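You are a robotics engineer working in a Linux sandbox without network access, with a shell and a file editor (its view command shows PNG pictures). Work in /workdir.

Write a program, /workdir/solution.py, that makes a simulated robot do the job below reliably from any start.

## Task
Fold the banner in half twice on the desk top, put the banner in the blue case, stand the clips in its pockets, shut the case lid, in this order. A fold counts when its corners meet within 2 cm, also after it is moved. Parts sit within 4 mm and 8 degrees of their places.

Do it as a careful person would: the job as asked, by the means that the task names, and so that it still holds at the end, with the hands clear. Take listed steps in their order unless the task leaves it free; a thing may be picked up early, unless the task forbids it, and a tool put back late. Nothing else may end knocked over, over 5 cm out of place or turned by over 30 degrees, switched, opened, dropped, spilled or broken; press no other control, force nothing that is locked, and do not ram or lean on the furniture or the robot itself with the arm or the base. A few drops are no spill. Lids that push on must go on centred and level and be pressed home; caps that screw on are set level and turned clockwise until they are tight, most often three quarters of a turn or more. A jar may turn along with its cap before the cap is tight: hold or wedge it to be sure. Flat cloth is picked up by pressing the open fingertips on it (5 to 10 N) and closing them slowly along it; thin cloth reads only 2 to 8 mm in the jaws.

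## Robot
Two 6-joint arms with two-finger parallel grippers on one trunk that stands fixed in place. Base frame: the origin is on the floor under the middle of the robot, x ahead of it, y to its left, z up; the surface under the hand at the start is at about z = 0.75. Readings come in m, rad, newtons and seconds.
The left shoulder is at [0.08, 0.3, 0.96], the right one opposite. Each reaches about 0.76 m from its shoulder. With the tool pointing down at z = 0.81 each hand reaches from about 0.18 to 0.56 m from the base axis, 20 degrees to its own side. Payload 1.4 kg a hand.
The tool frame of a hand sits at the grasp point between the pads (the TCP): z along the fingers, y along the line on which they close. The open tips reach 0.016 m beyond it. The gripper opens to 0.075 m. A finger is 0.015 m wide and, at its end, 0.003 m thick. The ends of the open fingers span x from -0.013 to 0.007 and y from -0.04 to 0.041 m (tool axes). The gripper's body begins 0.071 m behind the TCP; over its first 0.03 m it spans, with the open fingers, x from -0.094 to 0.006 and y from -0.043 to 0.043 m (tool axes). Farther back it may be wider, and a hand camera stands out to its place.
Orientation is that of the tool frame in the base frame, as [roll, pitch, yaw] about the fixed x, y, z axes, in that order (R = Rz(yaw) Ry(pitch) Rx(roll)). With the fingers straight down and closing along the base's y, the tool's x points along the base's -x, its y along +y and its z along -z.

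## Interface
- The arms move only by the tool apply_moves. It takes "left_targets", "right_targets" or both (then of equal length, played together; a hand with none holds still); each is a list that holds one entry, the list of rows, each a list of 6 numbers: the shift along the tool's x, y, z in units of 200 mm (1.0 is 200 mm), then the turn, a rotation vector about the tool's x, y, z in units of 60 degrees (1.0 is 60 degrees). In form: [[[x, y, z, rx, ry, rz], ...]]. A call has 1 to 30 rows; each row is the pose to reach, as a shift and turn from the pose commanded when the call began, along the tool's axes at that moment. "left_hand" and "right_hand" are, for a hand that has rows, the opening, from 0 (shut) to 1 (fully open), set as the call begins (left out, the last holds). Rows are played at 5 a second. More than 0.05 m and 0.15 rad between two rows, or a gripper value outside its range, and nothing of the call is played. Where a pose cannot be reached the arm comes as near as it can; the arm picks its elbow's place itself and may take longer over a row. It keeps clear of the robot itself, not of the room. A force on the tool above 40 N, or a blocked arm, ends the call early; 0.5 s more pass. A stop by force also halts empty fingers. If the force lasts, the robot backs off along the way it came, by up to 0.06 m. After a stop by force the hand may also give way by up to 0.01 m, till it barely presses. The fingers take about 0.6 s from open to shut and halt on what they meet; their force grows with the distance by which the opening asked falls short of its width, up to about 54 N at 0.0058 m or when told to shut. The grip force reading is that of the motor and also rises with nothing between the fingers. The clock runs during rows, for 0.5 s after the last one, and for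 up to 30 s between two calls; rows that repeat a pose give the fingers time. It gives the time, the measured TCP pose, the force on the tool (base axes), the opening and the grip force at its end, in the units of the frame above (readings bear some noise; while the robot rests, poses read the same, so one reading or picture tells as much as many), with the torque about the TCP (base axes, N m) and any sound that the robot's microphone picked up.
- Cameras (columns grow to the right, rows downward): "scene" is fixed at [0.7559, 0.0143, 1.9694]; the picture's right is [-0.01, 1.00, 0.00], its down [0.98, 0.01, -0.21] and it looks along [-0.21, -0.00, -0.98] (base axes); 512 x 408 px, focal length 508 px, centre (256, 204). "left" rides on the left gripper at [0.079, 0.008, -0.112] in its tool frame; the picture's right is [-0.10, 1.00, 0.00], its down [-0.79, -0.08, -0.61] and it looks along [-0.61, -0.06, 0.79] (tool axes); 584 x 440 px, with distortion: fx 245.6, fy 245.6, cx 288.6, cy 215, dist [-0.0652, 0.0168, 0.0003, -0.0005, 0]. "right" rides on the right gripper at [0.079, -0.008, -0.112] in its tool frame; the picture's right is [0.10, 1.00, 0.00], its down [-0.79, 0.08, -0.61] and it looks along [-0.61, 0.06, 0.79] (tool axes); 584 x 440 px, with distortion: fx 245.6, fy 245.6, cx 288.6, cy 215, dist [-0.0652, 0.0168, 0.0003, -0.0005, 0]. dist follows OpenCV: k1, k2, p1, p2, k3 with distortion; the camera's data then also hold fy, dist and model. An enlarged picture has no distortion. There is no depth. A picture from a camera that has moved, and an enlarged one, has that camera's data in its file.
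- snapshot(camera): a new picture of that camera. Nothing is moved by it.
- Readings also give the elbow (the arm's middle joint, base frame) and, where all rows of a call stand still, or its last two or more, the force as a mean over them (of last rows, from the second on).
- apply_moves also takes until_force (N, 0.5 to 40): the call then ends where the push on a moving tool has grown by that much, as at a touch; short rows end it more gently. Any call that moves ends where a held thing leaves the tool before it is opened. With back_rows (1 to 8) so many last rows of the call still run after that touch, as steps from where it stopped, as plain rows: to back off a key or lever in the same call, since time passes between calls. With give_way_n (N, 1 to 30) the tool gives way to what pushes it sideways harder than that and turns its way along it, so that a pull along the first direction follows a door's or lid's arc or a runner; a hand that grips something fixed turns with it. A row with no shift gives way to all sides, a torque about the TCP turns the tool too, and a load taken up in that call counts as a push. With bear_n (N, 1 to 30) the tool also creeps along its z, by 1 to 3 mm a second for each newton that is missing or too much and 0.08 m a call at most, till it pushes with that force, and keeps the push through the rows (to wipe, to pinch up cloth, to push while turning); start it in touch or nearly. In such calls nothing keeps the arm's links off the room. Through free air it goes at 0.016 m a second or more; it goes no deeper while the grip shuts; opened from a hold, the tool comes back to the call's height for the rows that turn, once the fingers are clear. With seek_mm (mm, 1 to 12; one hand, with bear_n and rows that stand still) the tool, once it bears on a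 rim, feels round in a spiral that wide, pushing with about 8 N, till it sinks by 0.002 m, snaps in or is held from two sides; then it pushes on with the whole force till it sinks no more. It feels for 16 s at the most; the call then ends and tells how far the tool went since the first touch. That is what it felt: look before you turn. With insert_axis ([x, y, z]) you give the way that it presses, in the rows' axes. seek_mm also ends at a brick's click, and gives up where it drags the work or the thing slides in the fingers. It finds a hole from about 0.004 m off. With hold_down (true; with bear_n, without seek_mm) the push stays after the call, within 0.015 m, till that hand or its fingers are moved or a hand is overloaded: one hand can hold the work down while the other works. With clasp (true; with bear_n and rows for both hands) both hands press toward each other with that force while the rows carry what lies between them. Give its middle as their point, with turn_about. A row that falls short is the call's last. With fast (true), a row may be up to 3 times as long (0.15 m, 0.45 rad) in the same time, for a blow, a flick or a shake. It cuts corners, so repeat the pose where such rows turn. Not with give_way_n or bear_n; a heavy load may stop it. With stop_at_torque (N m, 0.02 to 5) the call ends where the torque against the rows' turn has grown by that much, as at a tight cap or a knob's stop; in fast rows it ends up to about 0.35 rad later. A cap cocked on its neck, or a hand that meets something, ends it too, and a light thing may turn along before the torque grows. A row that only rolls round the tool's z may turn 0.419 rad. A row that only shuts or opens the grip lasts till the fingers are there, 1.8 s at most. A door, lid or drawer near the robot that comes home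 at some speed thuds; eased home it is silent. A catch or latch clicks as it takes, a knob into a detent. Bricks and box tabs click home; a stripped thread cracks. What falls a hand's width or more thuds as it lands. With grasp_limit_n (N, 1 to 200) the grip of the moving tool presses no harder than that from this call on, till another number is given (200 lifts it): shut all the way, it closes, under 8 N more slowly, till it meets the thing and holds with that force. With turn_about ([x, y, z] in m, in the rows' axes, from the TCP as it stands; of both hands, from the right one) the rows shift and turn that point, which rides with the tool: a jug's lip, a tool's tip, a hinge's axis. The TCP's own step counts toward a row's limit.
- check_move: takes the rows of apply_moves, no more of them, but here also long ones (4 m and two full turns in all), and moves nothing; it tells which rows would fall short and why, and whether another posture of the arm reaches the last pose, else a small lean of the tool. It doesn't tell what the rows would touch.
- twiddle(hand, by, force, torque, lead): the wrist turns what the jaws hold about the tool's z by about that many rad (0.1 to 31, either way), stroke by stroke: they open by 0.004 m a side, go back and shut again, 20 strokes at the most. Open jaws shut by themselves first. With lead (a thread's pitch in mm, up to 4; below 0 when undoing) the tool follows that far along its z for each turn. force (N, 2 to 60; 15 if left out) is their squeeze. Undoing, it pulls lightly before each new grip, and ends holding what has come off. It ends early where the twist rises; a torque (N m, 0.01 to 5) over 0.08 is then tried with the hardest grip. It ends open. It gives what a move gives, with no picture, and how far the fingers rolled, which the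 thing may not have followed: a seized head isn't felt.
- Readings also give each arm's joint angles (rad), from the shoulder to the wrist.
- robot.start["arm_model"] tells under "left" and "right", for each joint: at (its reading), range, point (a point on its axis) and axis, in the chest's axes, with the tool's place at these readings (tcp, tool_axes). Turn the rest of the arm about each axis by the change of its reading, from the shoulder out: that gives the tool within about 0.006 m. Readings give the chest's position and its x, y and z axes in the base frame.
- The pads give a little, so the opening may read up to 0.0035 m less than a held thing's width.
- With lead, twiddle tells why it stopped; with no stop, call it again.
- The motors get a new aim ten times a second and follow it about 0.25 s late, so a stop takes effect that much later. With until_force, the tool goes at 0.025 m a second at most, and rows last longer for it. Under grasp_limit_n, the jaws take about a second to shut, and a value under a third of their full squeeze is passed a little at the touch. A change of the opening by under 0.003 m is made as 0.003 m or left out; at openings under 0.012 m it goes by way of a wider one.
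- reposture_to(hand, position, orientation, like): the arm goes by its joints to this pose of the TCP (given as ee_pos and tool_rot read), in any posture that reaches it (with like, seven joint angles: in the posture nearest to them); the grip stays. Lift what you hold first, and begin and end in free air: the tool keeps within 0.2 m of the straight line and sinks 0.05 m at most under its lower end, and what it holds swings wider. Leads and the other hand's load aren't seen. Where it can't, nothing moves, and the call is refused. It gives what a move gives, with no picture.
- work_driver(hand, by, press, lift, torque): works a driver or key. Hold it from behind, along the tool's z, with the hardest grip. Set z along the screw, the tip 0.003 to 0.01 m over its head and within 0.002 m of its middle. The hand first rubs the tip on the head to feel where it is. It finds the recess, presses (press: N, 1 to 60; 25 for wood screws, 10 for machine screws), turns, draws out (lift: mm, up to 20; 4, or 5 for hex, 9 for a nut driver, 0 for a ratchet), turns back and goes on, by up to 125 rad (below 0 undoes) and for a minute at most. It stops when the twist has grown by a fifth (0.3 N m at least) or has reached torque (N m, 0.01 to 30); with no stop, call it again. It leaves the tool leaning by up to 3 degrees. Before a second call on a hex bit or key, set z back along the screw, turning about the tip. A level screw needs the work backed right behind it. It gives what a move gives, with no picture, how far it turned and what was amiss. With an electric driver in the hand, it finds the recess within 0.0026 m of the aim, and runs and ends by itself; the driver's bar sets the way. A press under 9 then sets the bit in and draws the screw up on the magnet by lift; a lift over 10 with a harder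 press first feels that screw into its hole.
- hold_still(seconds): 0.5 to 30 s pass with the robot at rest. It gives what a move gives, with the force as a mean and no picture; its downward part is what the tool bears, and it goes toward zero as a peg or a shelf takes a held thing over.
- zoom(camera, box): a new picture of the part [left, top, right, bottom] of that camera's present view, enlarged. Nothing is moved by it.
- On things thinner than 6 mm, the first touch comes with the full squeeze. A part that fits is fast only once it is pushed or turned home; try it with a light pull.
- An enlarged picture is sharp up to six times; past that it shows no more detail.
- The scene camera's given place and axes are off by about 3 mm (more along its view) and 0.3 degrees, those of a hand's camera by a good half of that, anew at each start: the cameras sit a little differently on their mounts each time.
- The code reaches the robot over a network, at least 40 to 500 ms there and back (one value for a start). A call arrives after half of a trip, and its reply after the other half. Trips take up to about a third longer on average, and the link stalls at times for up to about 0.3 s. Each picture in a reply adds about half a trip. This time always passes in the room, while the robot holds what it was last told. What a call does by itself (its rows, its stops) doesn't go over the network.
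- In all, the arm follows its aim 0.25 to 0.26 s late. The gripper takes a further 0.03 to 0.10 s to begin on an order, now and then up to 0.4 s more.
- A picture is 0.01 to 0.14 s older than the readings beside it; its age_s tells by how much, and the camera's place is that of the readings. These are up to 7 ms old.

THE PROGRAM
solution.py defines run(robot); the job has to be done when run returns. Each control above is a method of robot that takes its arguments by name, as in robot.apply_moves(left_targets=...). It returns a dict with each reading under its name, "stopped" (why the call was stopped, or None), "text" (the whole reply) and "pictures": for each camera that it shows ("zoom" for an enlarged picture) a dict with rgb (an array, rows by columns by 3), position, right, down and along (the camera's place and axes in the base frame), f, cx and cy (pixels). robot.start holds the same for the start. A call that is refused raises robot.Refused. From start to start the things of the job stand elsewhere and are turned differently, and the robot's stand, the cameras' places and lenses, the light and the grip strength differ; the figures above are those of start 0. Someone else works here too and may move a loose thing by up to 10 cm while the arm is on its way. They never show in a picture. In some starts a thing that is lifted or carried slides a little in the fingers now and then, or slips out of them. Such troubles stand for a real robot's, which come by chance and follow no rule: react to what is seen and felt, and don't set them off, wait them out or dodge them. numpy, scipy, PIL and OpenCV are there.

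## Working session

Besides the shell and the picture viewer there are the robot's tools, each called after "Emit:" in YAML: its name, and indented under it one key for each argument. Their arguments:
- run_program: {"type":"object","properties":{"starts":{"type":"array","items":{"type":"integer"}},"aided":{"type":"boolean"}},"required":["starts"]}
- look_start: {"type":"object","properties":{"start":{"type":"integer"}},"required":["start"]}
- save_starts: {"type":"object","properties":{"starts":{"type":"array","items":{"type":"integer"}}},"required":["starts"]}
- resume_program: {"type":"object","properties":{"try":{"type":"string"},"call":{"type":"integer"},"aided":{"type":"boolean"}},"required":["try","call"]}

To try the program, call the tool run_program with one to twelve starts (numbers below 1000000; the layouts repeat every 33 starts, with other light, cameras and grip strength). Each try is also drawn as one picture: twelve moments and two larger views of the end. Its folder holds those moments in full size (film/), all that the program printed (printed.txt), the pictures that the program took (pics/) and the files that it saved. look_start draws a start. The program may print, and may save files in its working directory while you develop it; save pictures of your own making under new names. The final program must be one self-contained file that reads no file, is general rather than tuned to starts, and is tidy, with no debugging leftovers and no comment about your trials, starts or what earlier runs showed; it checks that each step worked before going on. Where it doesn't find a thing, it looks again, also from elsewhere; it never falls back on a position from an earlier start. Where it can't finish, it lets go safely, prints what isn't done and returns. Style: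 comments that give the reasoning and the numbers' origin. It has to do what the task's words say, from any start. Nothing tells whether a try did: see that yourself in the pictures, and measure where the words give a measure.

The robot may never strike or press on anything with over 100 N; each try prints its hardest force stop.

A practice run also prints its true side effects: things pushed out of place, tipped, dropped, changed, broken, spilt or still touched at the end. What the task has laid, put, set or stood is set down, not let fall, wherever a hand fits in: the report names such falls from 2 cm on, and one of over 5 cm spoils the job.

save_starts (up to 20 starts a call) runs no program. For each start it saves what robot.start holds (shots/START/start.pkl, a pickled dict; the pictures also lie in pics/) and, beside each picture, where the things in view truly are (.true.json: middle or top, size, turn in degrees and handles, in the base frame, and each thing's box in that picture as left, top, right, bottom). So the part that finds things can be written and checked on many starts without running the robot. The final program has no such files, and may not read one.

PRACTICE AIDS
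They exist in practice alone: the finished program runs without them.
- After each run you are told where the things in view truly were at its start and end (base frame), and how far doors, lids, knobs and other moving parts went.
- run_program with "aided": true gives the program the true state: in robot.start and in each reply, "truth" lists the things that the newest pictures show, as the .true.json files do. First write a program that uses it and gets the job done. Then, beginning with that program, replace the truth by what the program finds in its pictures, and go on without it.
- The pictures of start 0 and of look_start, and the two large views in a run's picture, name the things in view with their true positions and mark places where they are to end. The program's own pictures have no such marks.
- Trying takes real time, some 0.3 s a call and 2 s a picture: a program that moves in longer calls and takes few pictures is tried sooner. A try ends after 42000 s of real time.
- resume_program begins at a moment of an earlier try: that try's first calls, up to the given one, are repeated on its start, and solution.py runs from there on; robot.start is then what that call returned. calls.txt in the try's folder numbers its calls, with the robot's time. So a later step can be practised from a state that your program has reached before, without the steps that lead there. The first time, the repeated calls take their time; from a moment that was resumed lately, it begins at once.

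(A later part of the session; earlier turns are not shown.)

View /workdir/runs/016_start17/film.png

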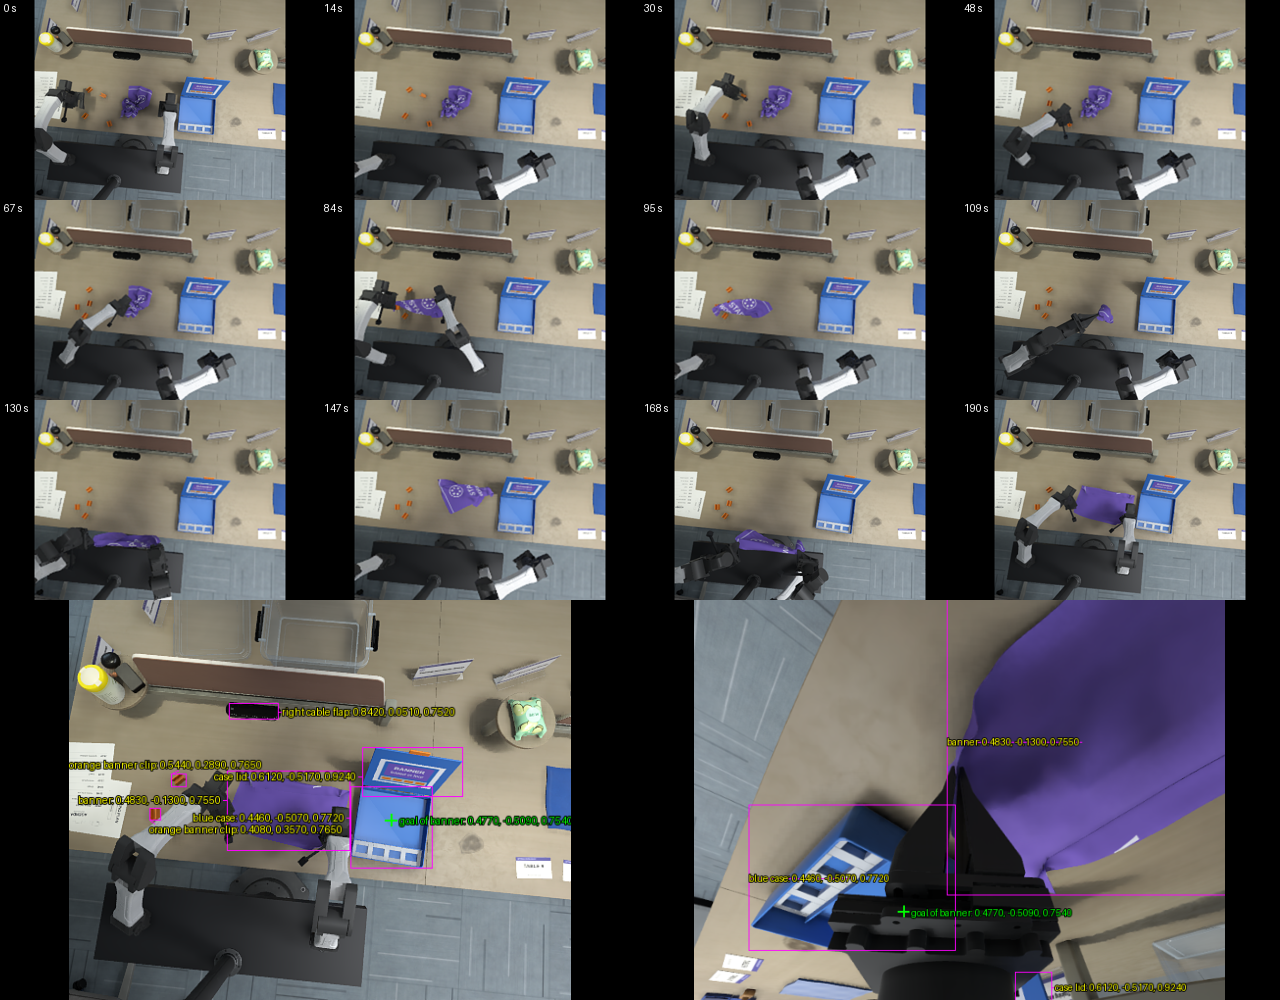

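```bash
cd /workdir; wc -l src/*.py dev/dbg.py dev/e12.py dev/mock.py; cat src/00*.py src/10_motion.py
```

```text
  309 src/10_motion.py
  104 src/20_pictures.py
  132 src/25_fitting.py
   75 src/27_models.py
   90 src/30_bannerview.py
   44 src/35_clipview.py
  124 src/40_eyes.py
   91 src/45_calibration.py
   65 src/48_crew.py
  123 src/50_cloth.py
  103 src/55_spread.py
  189 src/70_clips.py
   46 src/80_lid.py
   96 dev/dbg.py
   95 dev/e12.py
   91 dev/mock.py
 1777 total
from copy import copy
from functools import lru_cache
from itertools import permutations, product

import numpy as np
import cv2
from scipy import ndimage
from scipy.optimize import least_squares
from scipy.spatial.transform import Rotation

# ---------------------------------------------------------------------------------------------
# Geometry of the arms
# ---------------------------------------------------------------------------------------------

HANDS = ("left", "right")
SIDE = {"left": 1.0, "right": -1.0}
OTHER = {"left": "right", "right": "left"}
DESK_Z = 0.75
TIP = 0.016  # the fingertips reach this far beyond the TCP
FULL_GAP = 0.075
ROW_TIME, LONGEST_ROW = 0.2, 0.11
UP = np.array([0.0, 0.0, 1.0])
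POINTING_DOWN = np.diag([-1.0, 1.0, -1.0])

# Link sizes and joint ranges, read off robot.start["arm_model"].
ARM_ROOT = {hand: np.array([0.06, 0.3 * SIDE[hand]]) for hand in HANDS}
SHOULDER_OUT, SHOULDER_Z = 0.02, 0.96
UPPER_ARM, FOREARM, WRIST_LINK, ELBOW_ZERO = 0.264, 0.2523, 0.074, 0.240
WRIST_TO_TCP = np.array([0.0437, 0.0, 0.1664])
JOINT_LOW = np.array([-2.58, -1.536, 0.30, -1.536, -1.536, -2.059])
JOINT_HIGH = np.array([2.58, 2.059, 3.054, 1.536, 1.536, 2.059])
# Friction stops each joint short of its command; this is four fifths of that angle, so as not to overshoot.
JOINT_DRAG = np.radians([0.25, 1.0, 0.8, 0.6, 0.35, 0.6])
# Spheres (x, y, z, radius in the tool's axes) round wrist, gripper, fingers and camera, sized from pictures.
HAND_SPHERES = np.array([[-0.044, 0, -0.166, 0.045], [-0.044, 0, -0.115, 0.052], [-0.04, 0.035, -0.07, 0.035],
                         [-0.04, -0.035, -0.07, 0.035], [-0.02, 0.035, -0.03, 0.022], [-0.02, -0.035, -0.03, 0.022],
                         [-0.003, 0.025, 0.004, 0.012], [-0.003, -0.025, 0.004, 0.012], [0.035, 0, -0.125, 0.022],
                         [0.079, 0, -0.112, 0.025]])


class Trouble(Exception):
    """A step failed in a way that the program cannot mend."""


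def unit(v):
    return np.asarray(v, float) / (np.linalg.norm(v) + 1e-12)


def norm(v):
    return float(np.linalg.norm(v))


def wrap(angle, period=2 * np.pi):
    return (angle + period / 2) % period - period / 2


def bearing(v):
    return float(np.arctan2(v[1], v[0]))


def heading(angle):
    return np.array([np.cos(angle), np.sin(angle)])


def across(v):
    """The plane vector v turned a quarter turn to the left."""
    return np.array([-v[1], v[0]])


def at(xy, height):
    """The point this high above the desk."""
    return np.array([xy[0], xy[1], DESK_Z + height])


def turn(rotvec):
    return Rotation.from_rotvec(rotvec).as_matrix()


def turn_between(a, b):
    """Rotation vector, in base axes, that takes orientation a to b."""
    return Rotation.from_matrix(b @ a.T).as_rotvec()


def tool(yaw, tilt=0.0, toward=None):
    """Fingers down, closing across the direction yaw, then swung out by tilt toward a bearing."""
    toward = yaw if toward is None else toward
    axis = np.array([np.sin(toward), -np.cos(toward), 0.0])
    return turn(axis * tilt) @ turn(UP * yaw) @ POINTING_DOWN


def outward(hand, point):
    """The bearing of a point as seen from the arm's first joint."""
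    return bearing(np.asarray(point)[:2] - ARM_ROOT[hand])


def joints_for(hand, position, axes):
    """Inverse kinematics: the six joint angles, and by how far (m) the pose is beyond the stretched arm."""
    wrist = position - axes @ WRIST_TO_TCP
    swing = outward(hand, wrist)
    local = turn(-UP * swing) @ axes
    sideways = np.arcsin(np.clip(local[1, 2], -1, 1))
    pitch = np.arctan2(local[0, 2], local[2, 2]) % (2 * np.pi)
    roll = bearing(((turn([0, pitch, 0]) @ turn([-sideways, 0, 0])).T @ local)[:, 0])
    out = norm(wrist[:2] - ARM_ROOT[hand]) - SHOULDER_OUT - WRIST_LINK * np.sin(pitch)
    up = wrist[2] - SHOULDER_Z - WRIST_LINK * np.cos(pitch)
    span = np.hypot(out, up)
    bend = np.arccos(np.clip((span**2 - UPPER_ARM**2 - FOREARM**2) / (2 * UPPER_ARM * FOREARM), -1, 1))
    shoulder = np.arctan2(out, up) - np.arctan2(FOREARM * np.sin(bend), UPPER_ARM + FOREARM * np.cos(bend))
    elbow = bend + ELBOW_ZERO
    joints = np.array([swing, shoulder, elbow, wrap(pitch - shoulder - elbow), sideways, roll])
    return joints, max(0.0, span - UPPER_ARM - FOREARM)


def pose_for(hand, joints):
    """Forward kinematics."""
    swing, shoulder, elbow, wrist, sideways, roll = joints
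    slopes = np.array([shoulder, shoulder + elbow - ELBOW_ZERO, shoulder + elbow + wrist])
    links = np.array([UPPER_ARM, FOREARM, WRIST_LINK])
    centre = np.append(ARM_ROOT[hand] + heading(swing) * (SHOULDER_OUT + links @ np.sin(slopes)),
                       SHOULDER_Z + links @ np.cos(slopes))
    axes = turn(UP * swing) @ turn([0, slopes[2], 0]) @ turn([-sideways, 0, 0]) @ turn(UP * roll)
    return centre + axes @ WRIST_TO_TCP, axes


def jacobian(hand, joints):
    """Shift and turn of the tool (rows) for each joint (columns)."""
    position, axes = pose_for(hand, joints)
    nudged = [pose_for(hand, joints + 1e-5 * step) for step in np.eye(6)]
    return np.array([np.append(p - position, turn_between(axes, r)) for p, r in nudged]).T / 1e-5


def joint_room(hand, position, axes):
    """How far (rad) the joint nearest to a limit stays from it at this pose; below 0 if out of reach."""
    joints, beyond = joints_for(hand, position, axes)
    return float(np.minimum(joints - JOINT_LOW, JOINT_HIGH - joints).min()) - 10 * beyond


def blend(a, b, share):
    return a[0] + (b[0] - a[0]) * share, turn(turn_between(a[1], b[1]) * share) @ a[1]


def stride(a, b):
    """The distance between two poses; as in a row's limits, 3 rad count as a metre."""
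    return max(norm(b[0] - a[0]), norm(turn_between(a[1], b[1])) / 3)


def within_reach(hand, pose):
    """The pose, with the fingers swung outward as far as it takes to keep the joints off their limits."""
    point, axes = pose
    pivot = np.append(-across(heading(outward(hand, point))), 0)
    best, most = pose, -np.inf
    for tilt in np.arange(0, 1.2, 0.03):
        leaning = turn(pivot * tilt) @ axes
        room = joint_room(hand, point, leaning)
        if room > 0.05:
            return point, leaning
        if room > most + 0.01:
            best, most = (point, leaning), room
    return best


def swung(hand, a, b, share):
    """A pose between a and b on an arc round the arm's root, on which no joint turns the long way round."""
    polar = [np.array([outward(hand, p), norm(p[:2] - ARM_ROOT[hand]), p[2]]) for p, _ in (a, b)]
    swing, radius, z = polar[0] + share * (polar[1] - polar[0])
    joints = [joints_for(hand, *pose)[0] for pose in (a, b)]
    axes = pose_for(hand, joints[0] + share * (joints[1] - joints[0]))[1]
    return np.append(ARM_ROOT[hand] + radius * heading(swing), z), axes


def arm_spheres(hand, pose):
    """Middles and radii of spheres that hold the arm from the elbow on."""
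    point, axes = pose
    swing, shoulder, elbow, wrist = joints_for(hand, point, axes)[0][:4]

    def along(slope):
        return np.append(np.sin(slope) * heading(swing), np.cos(slope))

    joint = np.append(ARM_ROOT[hand] + SHOULDER_OUT * heading(swing), SHOULDER_Z) + UPPER_ARM * along(shoulder)
    forearm = joint + np.outer(np.linspace(0, FOREARM, 5), along(shoulder + elbow - ELBOW_ZERO))
    motor = point - axes @ WRIST_TO_TCP + 0.055 * along(shoulder + elbow + wrist - np.pi / 2)
    middles = np.vstack([forearm, motor, point + HAND_SPHERES[:, :3] @ axes.T])
    return middles, np.concatenate([[0.05] * 5, [0.042], HAND_SPHERES[:, 3]])


def yaw_of(axes):
    """The yaw that tool() was given, for a tool that leans by less than a quarter turn."""
    lean = np.cross(axes[:, 2], -UP)
    return bearing(turn(unit(lean) * np.arccos(np.clip(-axes[2, 2], -1, 1))) @ -axes[:, 0])


def upright(hand, point, yaw=None, room=0.15):
    """The pose at a point with the fingers as near to vertical as the reach allows."""
    point, out = np.array(point, float), outward(hand, point)
    yaw = out if yaw is None else out + np.clip(wrap(yaw - out), -1.8, 1.8)
    poses = [(point, tool(yaw, tilt, out)) for tilt in np.arange(0, 1.6, 0.04)]
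    rooms = [min(joint_room(hand, *pose), room) for pose in poses]
    return poses[int(np.argmax(rooms))]


class Arms:
    """Moves the hands to true poses in the base frame, making up for the joints' zero errors and friction."""

    def __init__(self, robot):
        self.robot = robot
        self.state = robot.start
        self.zero_error = {hand: np.zeros(6) for hand in HANDS}
        self.sent, self.aim, self.lead = {}, {}, {}
        for hand in HANDS:
            self.take_reading_as_aim(hand)

    def reading(self, hand):
        axes = Rotation.from_euler("xyz", self.state[hand + "_tool_rot"]).as_matrix()
        return np.array(self.state[hand + "_ee_pos"]), axes

    def joints(self, hand):
        return joints_for(hand, *self.reading(hand))[0] + self.zero_error[hand]

    def pose(self, hand):
        return pose_for(hand, self.joints(hand))

    def gap(self, hand):
        return self.state[hand + "_finger_gap"]

    def set_zero_error(self, hand, zero_error):
        self.aim[hand] = pose_for(hand, joints_for(hand, *self.aim[hand])[0] + zero_error - self.zero_error[hand])
        self.zero_error[hand] = zero_error

    def take_reading_as_aim(self, hand):
        self.sent[hand], self.aim[hand], self.lead[hand] = self.reading(hand), self.pose(hand), np.zeros(6)

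    def _commands(self, hand, poses):
        """The poses to ask for: each joint's command leads by its drag in the direction in which it moves."""
        commands, before = [], joints_for(hand, *self.aim[hand])[0]
        for pose in poses:
            joints, lead = joints_for(hand, *pose)[0], self.lead[hand]
            self.lead[hand] = np.clip(lead + 3 * (joints - before), np.minimum(lead, -JOINT_DRAG), np.maximum(lead, JOINT_DRAG))
            commands.append(pose_for(hand, np.clip(joints + self.lead[hand] - self.zero_error[hand], JOINT_LOW, JOINT_HIGH)))
            before = joints
        return commands

    def play(self, rows, gaps=None, **options):
        """One call of apply_moves. Returns why it was stopped, if it was."""
        commands = {hand: self._commands(hand, poses) for hand, poses in rows.items()}
        for hand, poses in commands.items():
            origin, axes = self.sent[hand]
            options[hand + "_targets"] = [[
                (axes.T @ (p - origin) / 0.2).tolist() + (axes.T @ turn_between(axes, r) / (np.pi / 3)).tolist()
                for p, r in poses]]
            if max(map(stride, [self.sent[hand]] + poses, poses)) > 0.049:
                options["fast"] = True
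        for hand, gap in (gaps or {}).items():
            options[hand + "_hand"] = float(np.clip(gap / FULL_GAP, 0, 1))
        self.state = self.robot.apply_moves(**options)
        for hand, poses in rows.items():
            if self.state["stopped"]:
                self.take_reading_as_aim(hand)
            else:
                self.sent[hand], self.aim[hand] = commands[hand][-1], poses[-1]
        return self.state["stopped"]

    def follow(self, paths, speed=0.2, gaps=None, wait=0, **options):
        """Move the hands in step through their waypoints; speed is in m/s, or a list with one for each leg."""
        legs = len(next(iter(paths.values())))
        rows = {hand: [] for hand in paths}
        for leg, pace in enumerate(np.broadcast_to(speed, legs)):
            ends = {hand: (path[leg - 1] if leg else self.aim[hand], path[leg]) for hand, path in paths.items()}
            count = max(1, int(np.ceil(max(stride(*pair) for pair in ends.values()) / (ROW_TIME * pace))))
            shares = np.arange(1, count + 1) / count
            if leg == legs - 1 and pace > 0.15:
                shares = np.insert(shares, -1, 1 - 0.25 / count)  # a gentle stop, as the wrist trails
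            for hand, pair in ends.items():
                rows[hand] += [within_reach(hand, blend(*pair, share)) for share in shares]
        return self.play_all(rows, gaps, wait, **options)

    def play_all(self, rows, gaps=None, wait=0, **options):
        """Any number of rows; a hand that has fewer waits for the other."""
        count = max(map(len, rows.values())) + wait
        steps = {hand: [self.aim[hand]] for hand in rows}
        for index in range(count):
            ends = {hand: (steps[hand][-1], poses[min(index, len(poses) - 1)]) for hand, poses in rows.items()}
            parts = 1 + int(max(stride(*pair) for pair in ends.values()) / LONGEST_ROW)
            for hand, pair in ends.items():
                steps[hand] += [blend(*pair, part / parts) for part in range(1, parts + 1)]
        for first in range(1, len(next(iter(steps.values()))), 30):
            stopped = self.play({hand: poses[first:first + 30] for hand, poses in steps.items()}, gaps, **options)
            if stopped:
                return stopped
        return None

    def go(self, hand, *waypoints, gap=None, **options):
        return self.follow({hand: list(waypoints)}, gaps=None if gap is None else {hand: gap}, **options)

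    def grip(self, gaps, **options):
        return self.play({hand: [self.aim[hand]] for hand in gaps}, gaps, **options)

    def settle(self, hands, tolerance=0.001, tries=4):
        """Nudge the joints' commands till the hands, which must be free of contact, rest at their aims."""
        for _ in range(tries):
            off = [hand for hand in hands if stride(self.pose(hand), self.aim[hand]) > tolerance]
            if not off:
                return
            for hand in off:
                miss = joints_for(hand, *self.aim[hand])[0] - self.joints(hand)
                way = np.sign(miss)
                # A joint sticks till its command is a whole drag ahead; what it already has of that counts.
                lead = way * np.maximum(way * (self.lead[hand] + miss), 0.8 * JOINT_DRAG)
                self.lead[hand] = np.where(np.abs(miss) > 0.001, lead, self.lead[hand])
            self.play({hand: [self.aim[hand]] for hand in off})cat: 'src/00*.py': No such file or directory
```

```bash
cd /workdir; cat src/20_pictures.py src/25_fitting.py src/27_models.py
```

```text
# ---------------------------------------------------------------------------------------------
# Pictures
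# ---------------------------------------------------------------------------------------------


class Camera:
    """A picture together with the place that it was taken from."""

    def __init__(self, picture):
        self.rgb = np.asarray(picture["rgb"])
        self.position = np.array(picture["position"], float)
        self.axes = np.array([picture["right"], picture["down"], picture["along"]], float).T
        self.focal = np.array([picture["f"], picture.get("fy", picture["f"])], float)
        # The given centre counts from the picture's corner, the pixel indices from a pixel's middle.
        self.centre = np.array([picture["cx"], picture["cy"]], float) - 0.5
        self.lens = np.array(picture.get("dist", np.zeros(5)), float)

    def moved(self, change, pivot):
        """This camera shifted by change[:3] and turned about the pivot by change[3:]."""
        camera, spin = copy(self), turn(change[3:])
        camera.position, camera.axes = pivot + spin @ (self.position - pivot) + change[:3], spin @ self.axes
        return camera

    def pixels(self, points):
        local = (np.asarray(points) - self.position) @ self.axes
        depth = np.maximum(local[..., 2], 1e-3)
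        x, y = np.clip(local[..., 0] / depth, -3, 3), np.clip(local[..., 1] / depth, -3, 3)
        k1, k2, p1, p2, k3 = self.lens
        r2 = x * x + y * y
        radial = 1 + r2 * (k1 + r2 * (k2 + r2 * k3))
        bent = np.stack([x * radial + 2 * p1 * x * y + p2 * (r2 + 2 * x * x),
                         y * radial + p1 * (r2 + 2 * y * y) + 2 * p2 * x * y], -1)
        return bent * self.focal + self.centre

    def rays(self, pixels):
        flat = ((np.asarray(pixels, float) - self.centre) / self.focal).reshape(-1, 1, 2)
        straight = cv2.undistortPoints(flat, np.eye(3), self.lens).reshape(-1, 2)
        return np.column_stack([straight, np.ones(len(straight))]) @ self.axes.T

    def on_plane(self, pixels, height):
        rays = self.rays(pixels)
        reach = (DESK_Z + height - self.position[2]) / np.minimum(rays[:, 2], -1e-3)
        return (self.position + rays * reach[:, None])[:, :2]

    def sample(self, image, points, outside=0):
        """The values of an image of this camera where the points (an array of rows and columns) show."""
        where = self.pixels(points).astype(np.float32)
        return cv2.remap(image, where[..., 0], where[..., 1], cv2.INTER_LINEAR, borderValue=(outside,) * 4)


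def tints(rgb):
    """Logarithmic red-to-green and blue-to-green ratios, which shadows leave alone, and the brightness."""
    logs = np.log(cv2.GaussianBlur(rgb.astype(np.float32), (0, 0), 0.6) + 6)
    return logs[..., 0] - logs[..., 1], logs[..., 2] - logs[..., 1], logs.mean(-1)


def purpleness(rgb):
    """About 0.55 on the banner's ground, 0.15 on its print and near 0 on desk, robot, case and clips."""
    red, blue, _ = tints(rgb)
    return np.where(blue > -0.05, 0.55 * blue + 0.83 * red, np.minimum(0.55 * blue + 0.83 * red, 0)).astype(np.float32)


def blueness(rgb):
    """1 on the case, about a half on the banner and 0 on the desk, grey things and clips."""
    red, blue, _ = tints(rgb)
    return np.clip((blue - red - 0.1) / 0.7, 0, 1)


def orangeness(rgb):
    """1 on the clips and 0 on the desk."""
    red, blue, _ = tints(rgb)
    return np.clip((red - blue - 0.55) / 0.6, 0, 1)


def disc(radius):
    return cv2.getStructuringElement(cv2.MORPH_ELLIPSE, (2 * radius + 1, 2 * radius + 1))


def fill_hull(mask, pixels):
    cv2.fillConvexPoly(mask, cv2.convexHull(np.clip(pixels, -4000, 4000).round().astype(np.int32)), 1)


def box_corners(low, high):
    return np.array(list(product(*zip(low, high))))


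class Chart:
    """A level rectangle over the desk as a grid of cells: rows run along x, columns along y."""

    def __init__(self, low, high, height=0.0, cell=0.001):
        self.low, self.cell = np.array(low, float), cell
        x, y = (np.arange(low[k], high[k], cell) for k in (0, 1))
        self.points = np.stack([*np.meshgrid(x, y, indexing="ij"), np.full((len(x), len(y)), DESK_Z + height)], -1)

    def read(self, image, places):
        """An image's values at places on the desk."""
        cells = (np.asarray(places) - self.low) / self.cell
        return ndimage.map_coordinates(image, np.moveaxis(cells, -1, 0), order=1)

    def outline(self, mask):
        """The longest outline in a mask, counterclockwise on the desk."""
        contours, _ = cv2.findContours(mask.astype(np.uint8), cv2.RETR_EXTERNAL, cv2.CHAIN_APPROX_NONE)
        line = self.low + max(contours, key=len)[:, 0, ::-1] * self.cell
        return line if cv2.contourArea(line.astype(np.float32), True) > 0 else line[::-1]
# ---------------------------------------------------------------------------------------------
# Fitting box models to pictures
# ---------------------------------------------------------------------------------------------


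class Solid:
    """A thing made of boxes, each either in the thing's colour (paint 1) or not (paint 0)."""

    def __init__(self, middles, axes, halves, paints, counts):
        self.middles, self.axes, self.halves, self.paints, self.counts = middles, axes, halves, paints, counts

    @classmethod
    def of(cls, boxes, spacing):
        """From (low corner, high corner, paint) triples; edges are sampled about every spacing metres."""
        low, high, paints = (np.array(column, float) for column in zip(*boxes))
        halves = (high - low) / 2
        counts = np.round(2 * halves / spacing).astype(int)
        return cls((low + high) / 2, np.tile(np.eye(3), (len(boxes), 1, 1)), halves, paints, counts)

    def placed(self, origin, axes):
        return Solid(origin + self.middles @ axes.T, axes @ self.axes, self.halves, self.paints, self.counts)

    def as_screen(self):
        """This solid as something that only hides others."""
        return Solid(self.middles, self.axes, self.halves, 0 * self.paints, 0 * self.counts)

    def __add__(self, other):
        return Solid(*(np.concatenate([mine, theirs]) for mine, theirs in zip(vars(self).values(), vars(other).values())))

    def edges(self):
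        """Points along all edges, and the edges' directions."""
        box, along, spots = edge_pattern(self.counts.tobytes())
        points = self.middles[box] + np.einsum("nij,nj->ni", self.axes[box], spots * self.halves[box])
        return points, self.axes[box, :, along]

    def trace(self, origin, rays):
        """The paint that each ray meets first, and after how many ray lengths."""
        starts = np.einsum("bi,bij->bj", origin - self.middles, self.axes)
        paint, depth = np.zeros(len(rays)), np.full(len(rays), np.inf)
        for start, axes, half, own in zip(starts, self.axes, self.halves, self.paints):
            slowness = 1 / (rays @ axes + 1e-12)
            middle, spread = -start * slowness, half * np.abs(slowness)
            enter, leave = (middle - spread).max(1), (middle + spread).min(1)
            hit = (enter < leave) & (enter > 0) & (enter < depth)
            paint[hit], depth[hit] = own, enter[hit]
        return paint, depth


@lru_cache(maxsize=None)
def edge_pattern(counts):
    """For each sample on the edges of boxes: its box, the axis of its edge and its place in half sizes."""
    rows = []
    for box, count in enumerate(np.frombuffer(counts, int).reshape(-1, 3)):
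        for along, first, second in product(range(3), (-1, 1), (-1, 1)):
            for share in (np.arange(count[along]) + 0.5) / max(count[along], 1):
                rows.append([box, along, *np.roll([2 * share - 1, first, second], along)])
    rows = np.array(rows)
    return rows[:, 0].astype(int), rows[:, 1].astype(int), rows[:, 2:]


def look_up(image, pixels):
    pixels = pixels.astype(np.float32)
    return cv2.remap(image, pixels[..., 0], pixels[..., 1], cv2.INTER_CUBIC, borderMode=cv2.BORDER_REPLICATE)


class EdgeMatch:
    """Where the colour edges of a solid show in a picture, searched across the places where they are expected."""

    def __init__(self, solid, camera, colour, reach, hidden=None):
        points, directions = solid.edges()
        pixels = camera.pixels(points)
        normals = camera.pixels(points + 1e-3 * directions) - pixels
        normals = normals[:, ::-1] * [-1, 1] / (np.linalg.norm(normals, axis=1, keepdims=True) + 1e-9)
        inside = ((pixels > 3) & (pixels < np.array(colour.shape[::-1]) - 4)).all(1)
        inside &= (points - camera.position) @ camera.axes[:, 2] > 0.03
        if hidden is not None:
            inside &= look_up(hidden.astype(np.float32), pixels[None])[0] < 0.5
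        index = np.flatnonzero(inside)
        index = index[solid.trace(camera.position, points[index] - camera.position)[1] > 0.998]
        self.index, self.expected = index[:0], 0
        if len(index) == 0:
            return
        sides = [solid.trace(camera.position, camera.rays(pixels[index] + step * normals[index]))[0] for step in (0.2, -0.2)]
        rise = sides[0] - sides[1]
        index, normals = index[rise != 0], (normals[index] * rise[:, None])[rise != 0]
        self.expected = len(index)
        if len(index) == 0:
            return
        # Of the steps toward the thing's colour, the nearest clear one is taken.
        steps = np.arange(-reach - 1.5, reach + 1.6, 0.5)
        profile = look_up(colour, pixels[index, None] + steps[None, :, None] * normals[:, None])
        gain, steps = profile[:, 6:] - profile[:, :-6], steps[3:-3]
        best = (gain * (1 - 0.5 * np.abs(steps) / reach)).argmax(1)
        spots = pixels[index] + steps[best, None] * normals
        # Blur mixes the two sides' colours linearly, so their shares give the edge to a fraction of a pixel.
        steps = np.arange(-2.5, 2.6, 0.5)
        mix = look_up(camera.rgb.astype(np.float32), spots[:, None] + steps[None, :, None] * normals[:, None])
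        contrast = mix[:, -1] - mix[:, 0]
        share = np.einsum("nsc,nc->ns", mix - mix[:, :1], contrast) / ((contrast**2).sum(1, keepdims=True) + 1)
        spots += (2.5 - 0.5 * (np.clip(share, 0, 1).sum(1) - 0.5))[:, None] * normals
        clear = gain[np.arange(len(best)), best] > 0.35
        if hidden is not None:
            clear &= look_up(hidden.astype(np.float32), spots[None])[0] < 0.5
        self.index, self.spots, self.normals = index[clear], spots[clear], normals[clear]

    def misfit(self, points, camera):
        if len(self.index) == 0:
            return np.zeros(0)
        return ((camera.pixels(points[self.index]) - self.spots) * self.normals).sum(1)


def fit_edges(build, guess, spread, colour, reaches, hidden=None):
    """Adjust numbers till the (solid, camera) pair that build makes of them fits the edges in the picture.

    spread tells how far off each guess may be. Returns the numbers, their covariance,
    and the share of the expected edges that were found in their place.
    """
    guess, spread = np.array(guess, float), np.array(spread, float)
    change = np.zeros(len(guess))

    def misfit(change):
        solid, camera = build(guess + change * spread)
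        return match.misfit(solid.edges()[0], camera)

    for reach in reaches:
        match = EdgeMatch(*build(guess + change * spread), colour, reach, hidden)
        best = least_squares(lambda c: np.append(misfit(c), 0.5 * c), change, loss="cauchy",
                             f_scale=max(0.5, reach / 5), max_nfev=10)
        change = best.x
    # Neighbouring edge points err alike, so each counts as if it were off by two pixels.
    covariance = np.linalg.inv(best.jac.T @ best.jac / 2**2 + np.eye(len(guess))) * np.outer(spread, spread)
    return guess + change * spread, covariance, (np.abs(misfit(change)) < 1.5).sum() / max(match.expected, 12)
# ---------------------------------------------------------------------------------------------
# The case and the clips
# ---------------------------------------------------------------------------------------------

# The case's own frame lies on the desk under its middle, with x toward the hinge.
# The sizes were measured by fitting these boxes to pictures from many sides.
CASE_HALF, CASE_INSIDE, CASE_RIM, CASE_FLOOR = 0.1277, 0.125, 0.041, 0.004
FRAME_TOP, DIVIDER_X = 0.012, (-0.0675, -0.0625)
POCKET_X, POCKET_YS, POCKET_HALF = -0.0962, (-0.09, -0.03, 0.03, 0.09), (0.0137, 0.0212)
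HINGE = np.array([0.131, 0.0, 0.046])
LID_OPEN, LID_LENGTH = np.radians(105), 0.258
TAB_END, TAB_HALF = 0.28, 0.025
CLIP_HALF, CLIP_HEIGHT, CLIP_WALL = (0.02, 0.0125), 0.03, 0.004


def case_body():
    """Floor, divider, walls, rounded corners and the grey frame. The pockets' edges show at the frame's top."""
    outer, inner, end, foot = CASE_HALF, CASE_INSIDE, 0.122, 0.003
    boxes = [([-inner, -inner, foot], [inner, inner, CASE_FLOOR], 1),
             ([DIVIDER_X[0], -inner, foot], [DIVIDER_X[1], inner, FRAME_TOP + 0.002], 1)]
    for near, far in ((-outer, -inner), (inner, outer)):
        boxes += [([near, -end, foot], [far, end, CASE_RIM], 1), ([-end, near, foot], [end, far, CASE_RIM], 1)]
    for x, y in product((-0.124, 0.124), repeat=2):
        boxes.append(([x - 0.0022, y - 0.0022, foot], [x + 0.0022, y + 0.0022, CASE_RIM], 1))
    front, back = POCKET_X - POCKET_HALF[0], POCKET_X + POCKET_HALF[0]
    for near, far in ((-inner, front), (back, DIVIDER_X[0])):
        boxes.append(([near, -inner, CASE_FLOOR], [far, inner, FRAME_TOP], 0))
    cuts = [-inner] + [y + side * POCKET_HALF[1] for y in POCKET_YS for side in (-1, 1)] + [inner]
    boxes += [([front, cuts[k], CASE_FLOOR], [back, cuts[k + 1], FRAME_TOP], k % 2) for k in range(len(cuts) - 1)]
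    return Solid.of(boxes, 0.007)


CASE_BODY = case_body()
# The lid as it lies when shut, seen from the hinge.
CASE_LID = Solid.of([([-LID_LENGTH, -0.1272, -0.002], [-0.001, 0.1272, 0.002], 1)], 0.007)


def yawed(yaw):
    return turn(UP * yaw)


class Case:
    """Where the case stands and how far its lid is open."""

    def __init__(self, x, y, yaw, lid=LID_OPEN):
        self.place, self.yaw, self.lid = np.array([x, y]), yaw, lid

    def point(self, local):
        return at(self.place, 0) + np.asarray(local) @ yawed(self.yaw).T

    def local(self, points):
        return (np.asarray(points) - at(self.place, 0)) @ yawed(self.yaw)

    def solid(self):
        return (CASE_BODY + CASE_LID.placed(HINGE, turn([0, self.lid, 0]))).placed(at(self.place, 0), yawed(self.yaw))

    def on_lid(self, radius, y=0.0, above=0.0):
        """The point of the lid this far from the hinge."""
        return self.point(HINGE + turn([0, self.lid, 0]) @ [-radius, y, above])

    def clearance(self, hand, pose, walls=True):
        """How far the arm stays from the lid, and from the case's body."""
        middles, radii = arm_spheres(hand, pose)
        local = self.local(middles)
        from_hinge = (local - HINGE) @ turn([0, self.lid, 0])
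        beyond = [np.abs(from_hinge + [TAB_END / 2, 0, 0]) - [TAB_END / 2, CASE_HALF, 0.004]]
        if walls:
            beyond.append(np.abs(local) - [CASE_HALF, CASE_HALF, CASE_RIM])
        return float((np.linalg.norm(np.maximum(beyond, 0), axis=-1) - radii).min())


# A clip is a channel that is open upward and at its ends; its frame lies under its middle, x along it.
CLIP = Solid.of([([-CLIP_HALF[0], near, 0], [CLIP_HALF[0], far, top], 1) for near, far, top in (
    (-CLIP_HALF[1], CLIP_WALL - CLIP_HALF[1], CLIP_HEIGHT), (CLIP_HALF[1] - CLIP_WALL, CLIP_HALF[1], CLIP_HEIGHT),
    (CLIP_WALL - CLIP_HALF[1], CLIP_HALF[1] - CLIP_WALL, CLIP_WALL))], 0.003)
```

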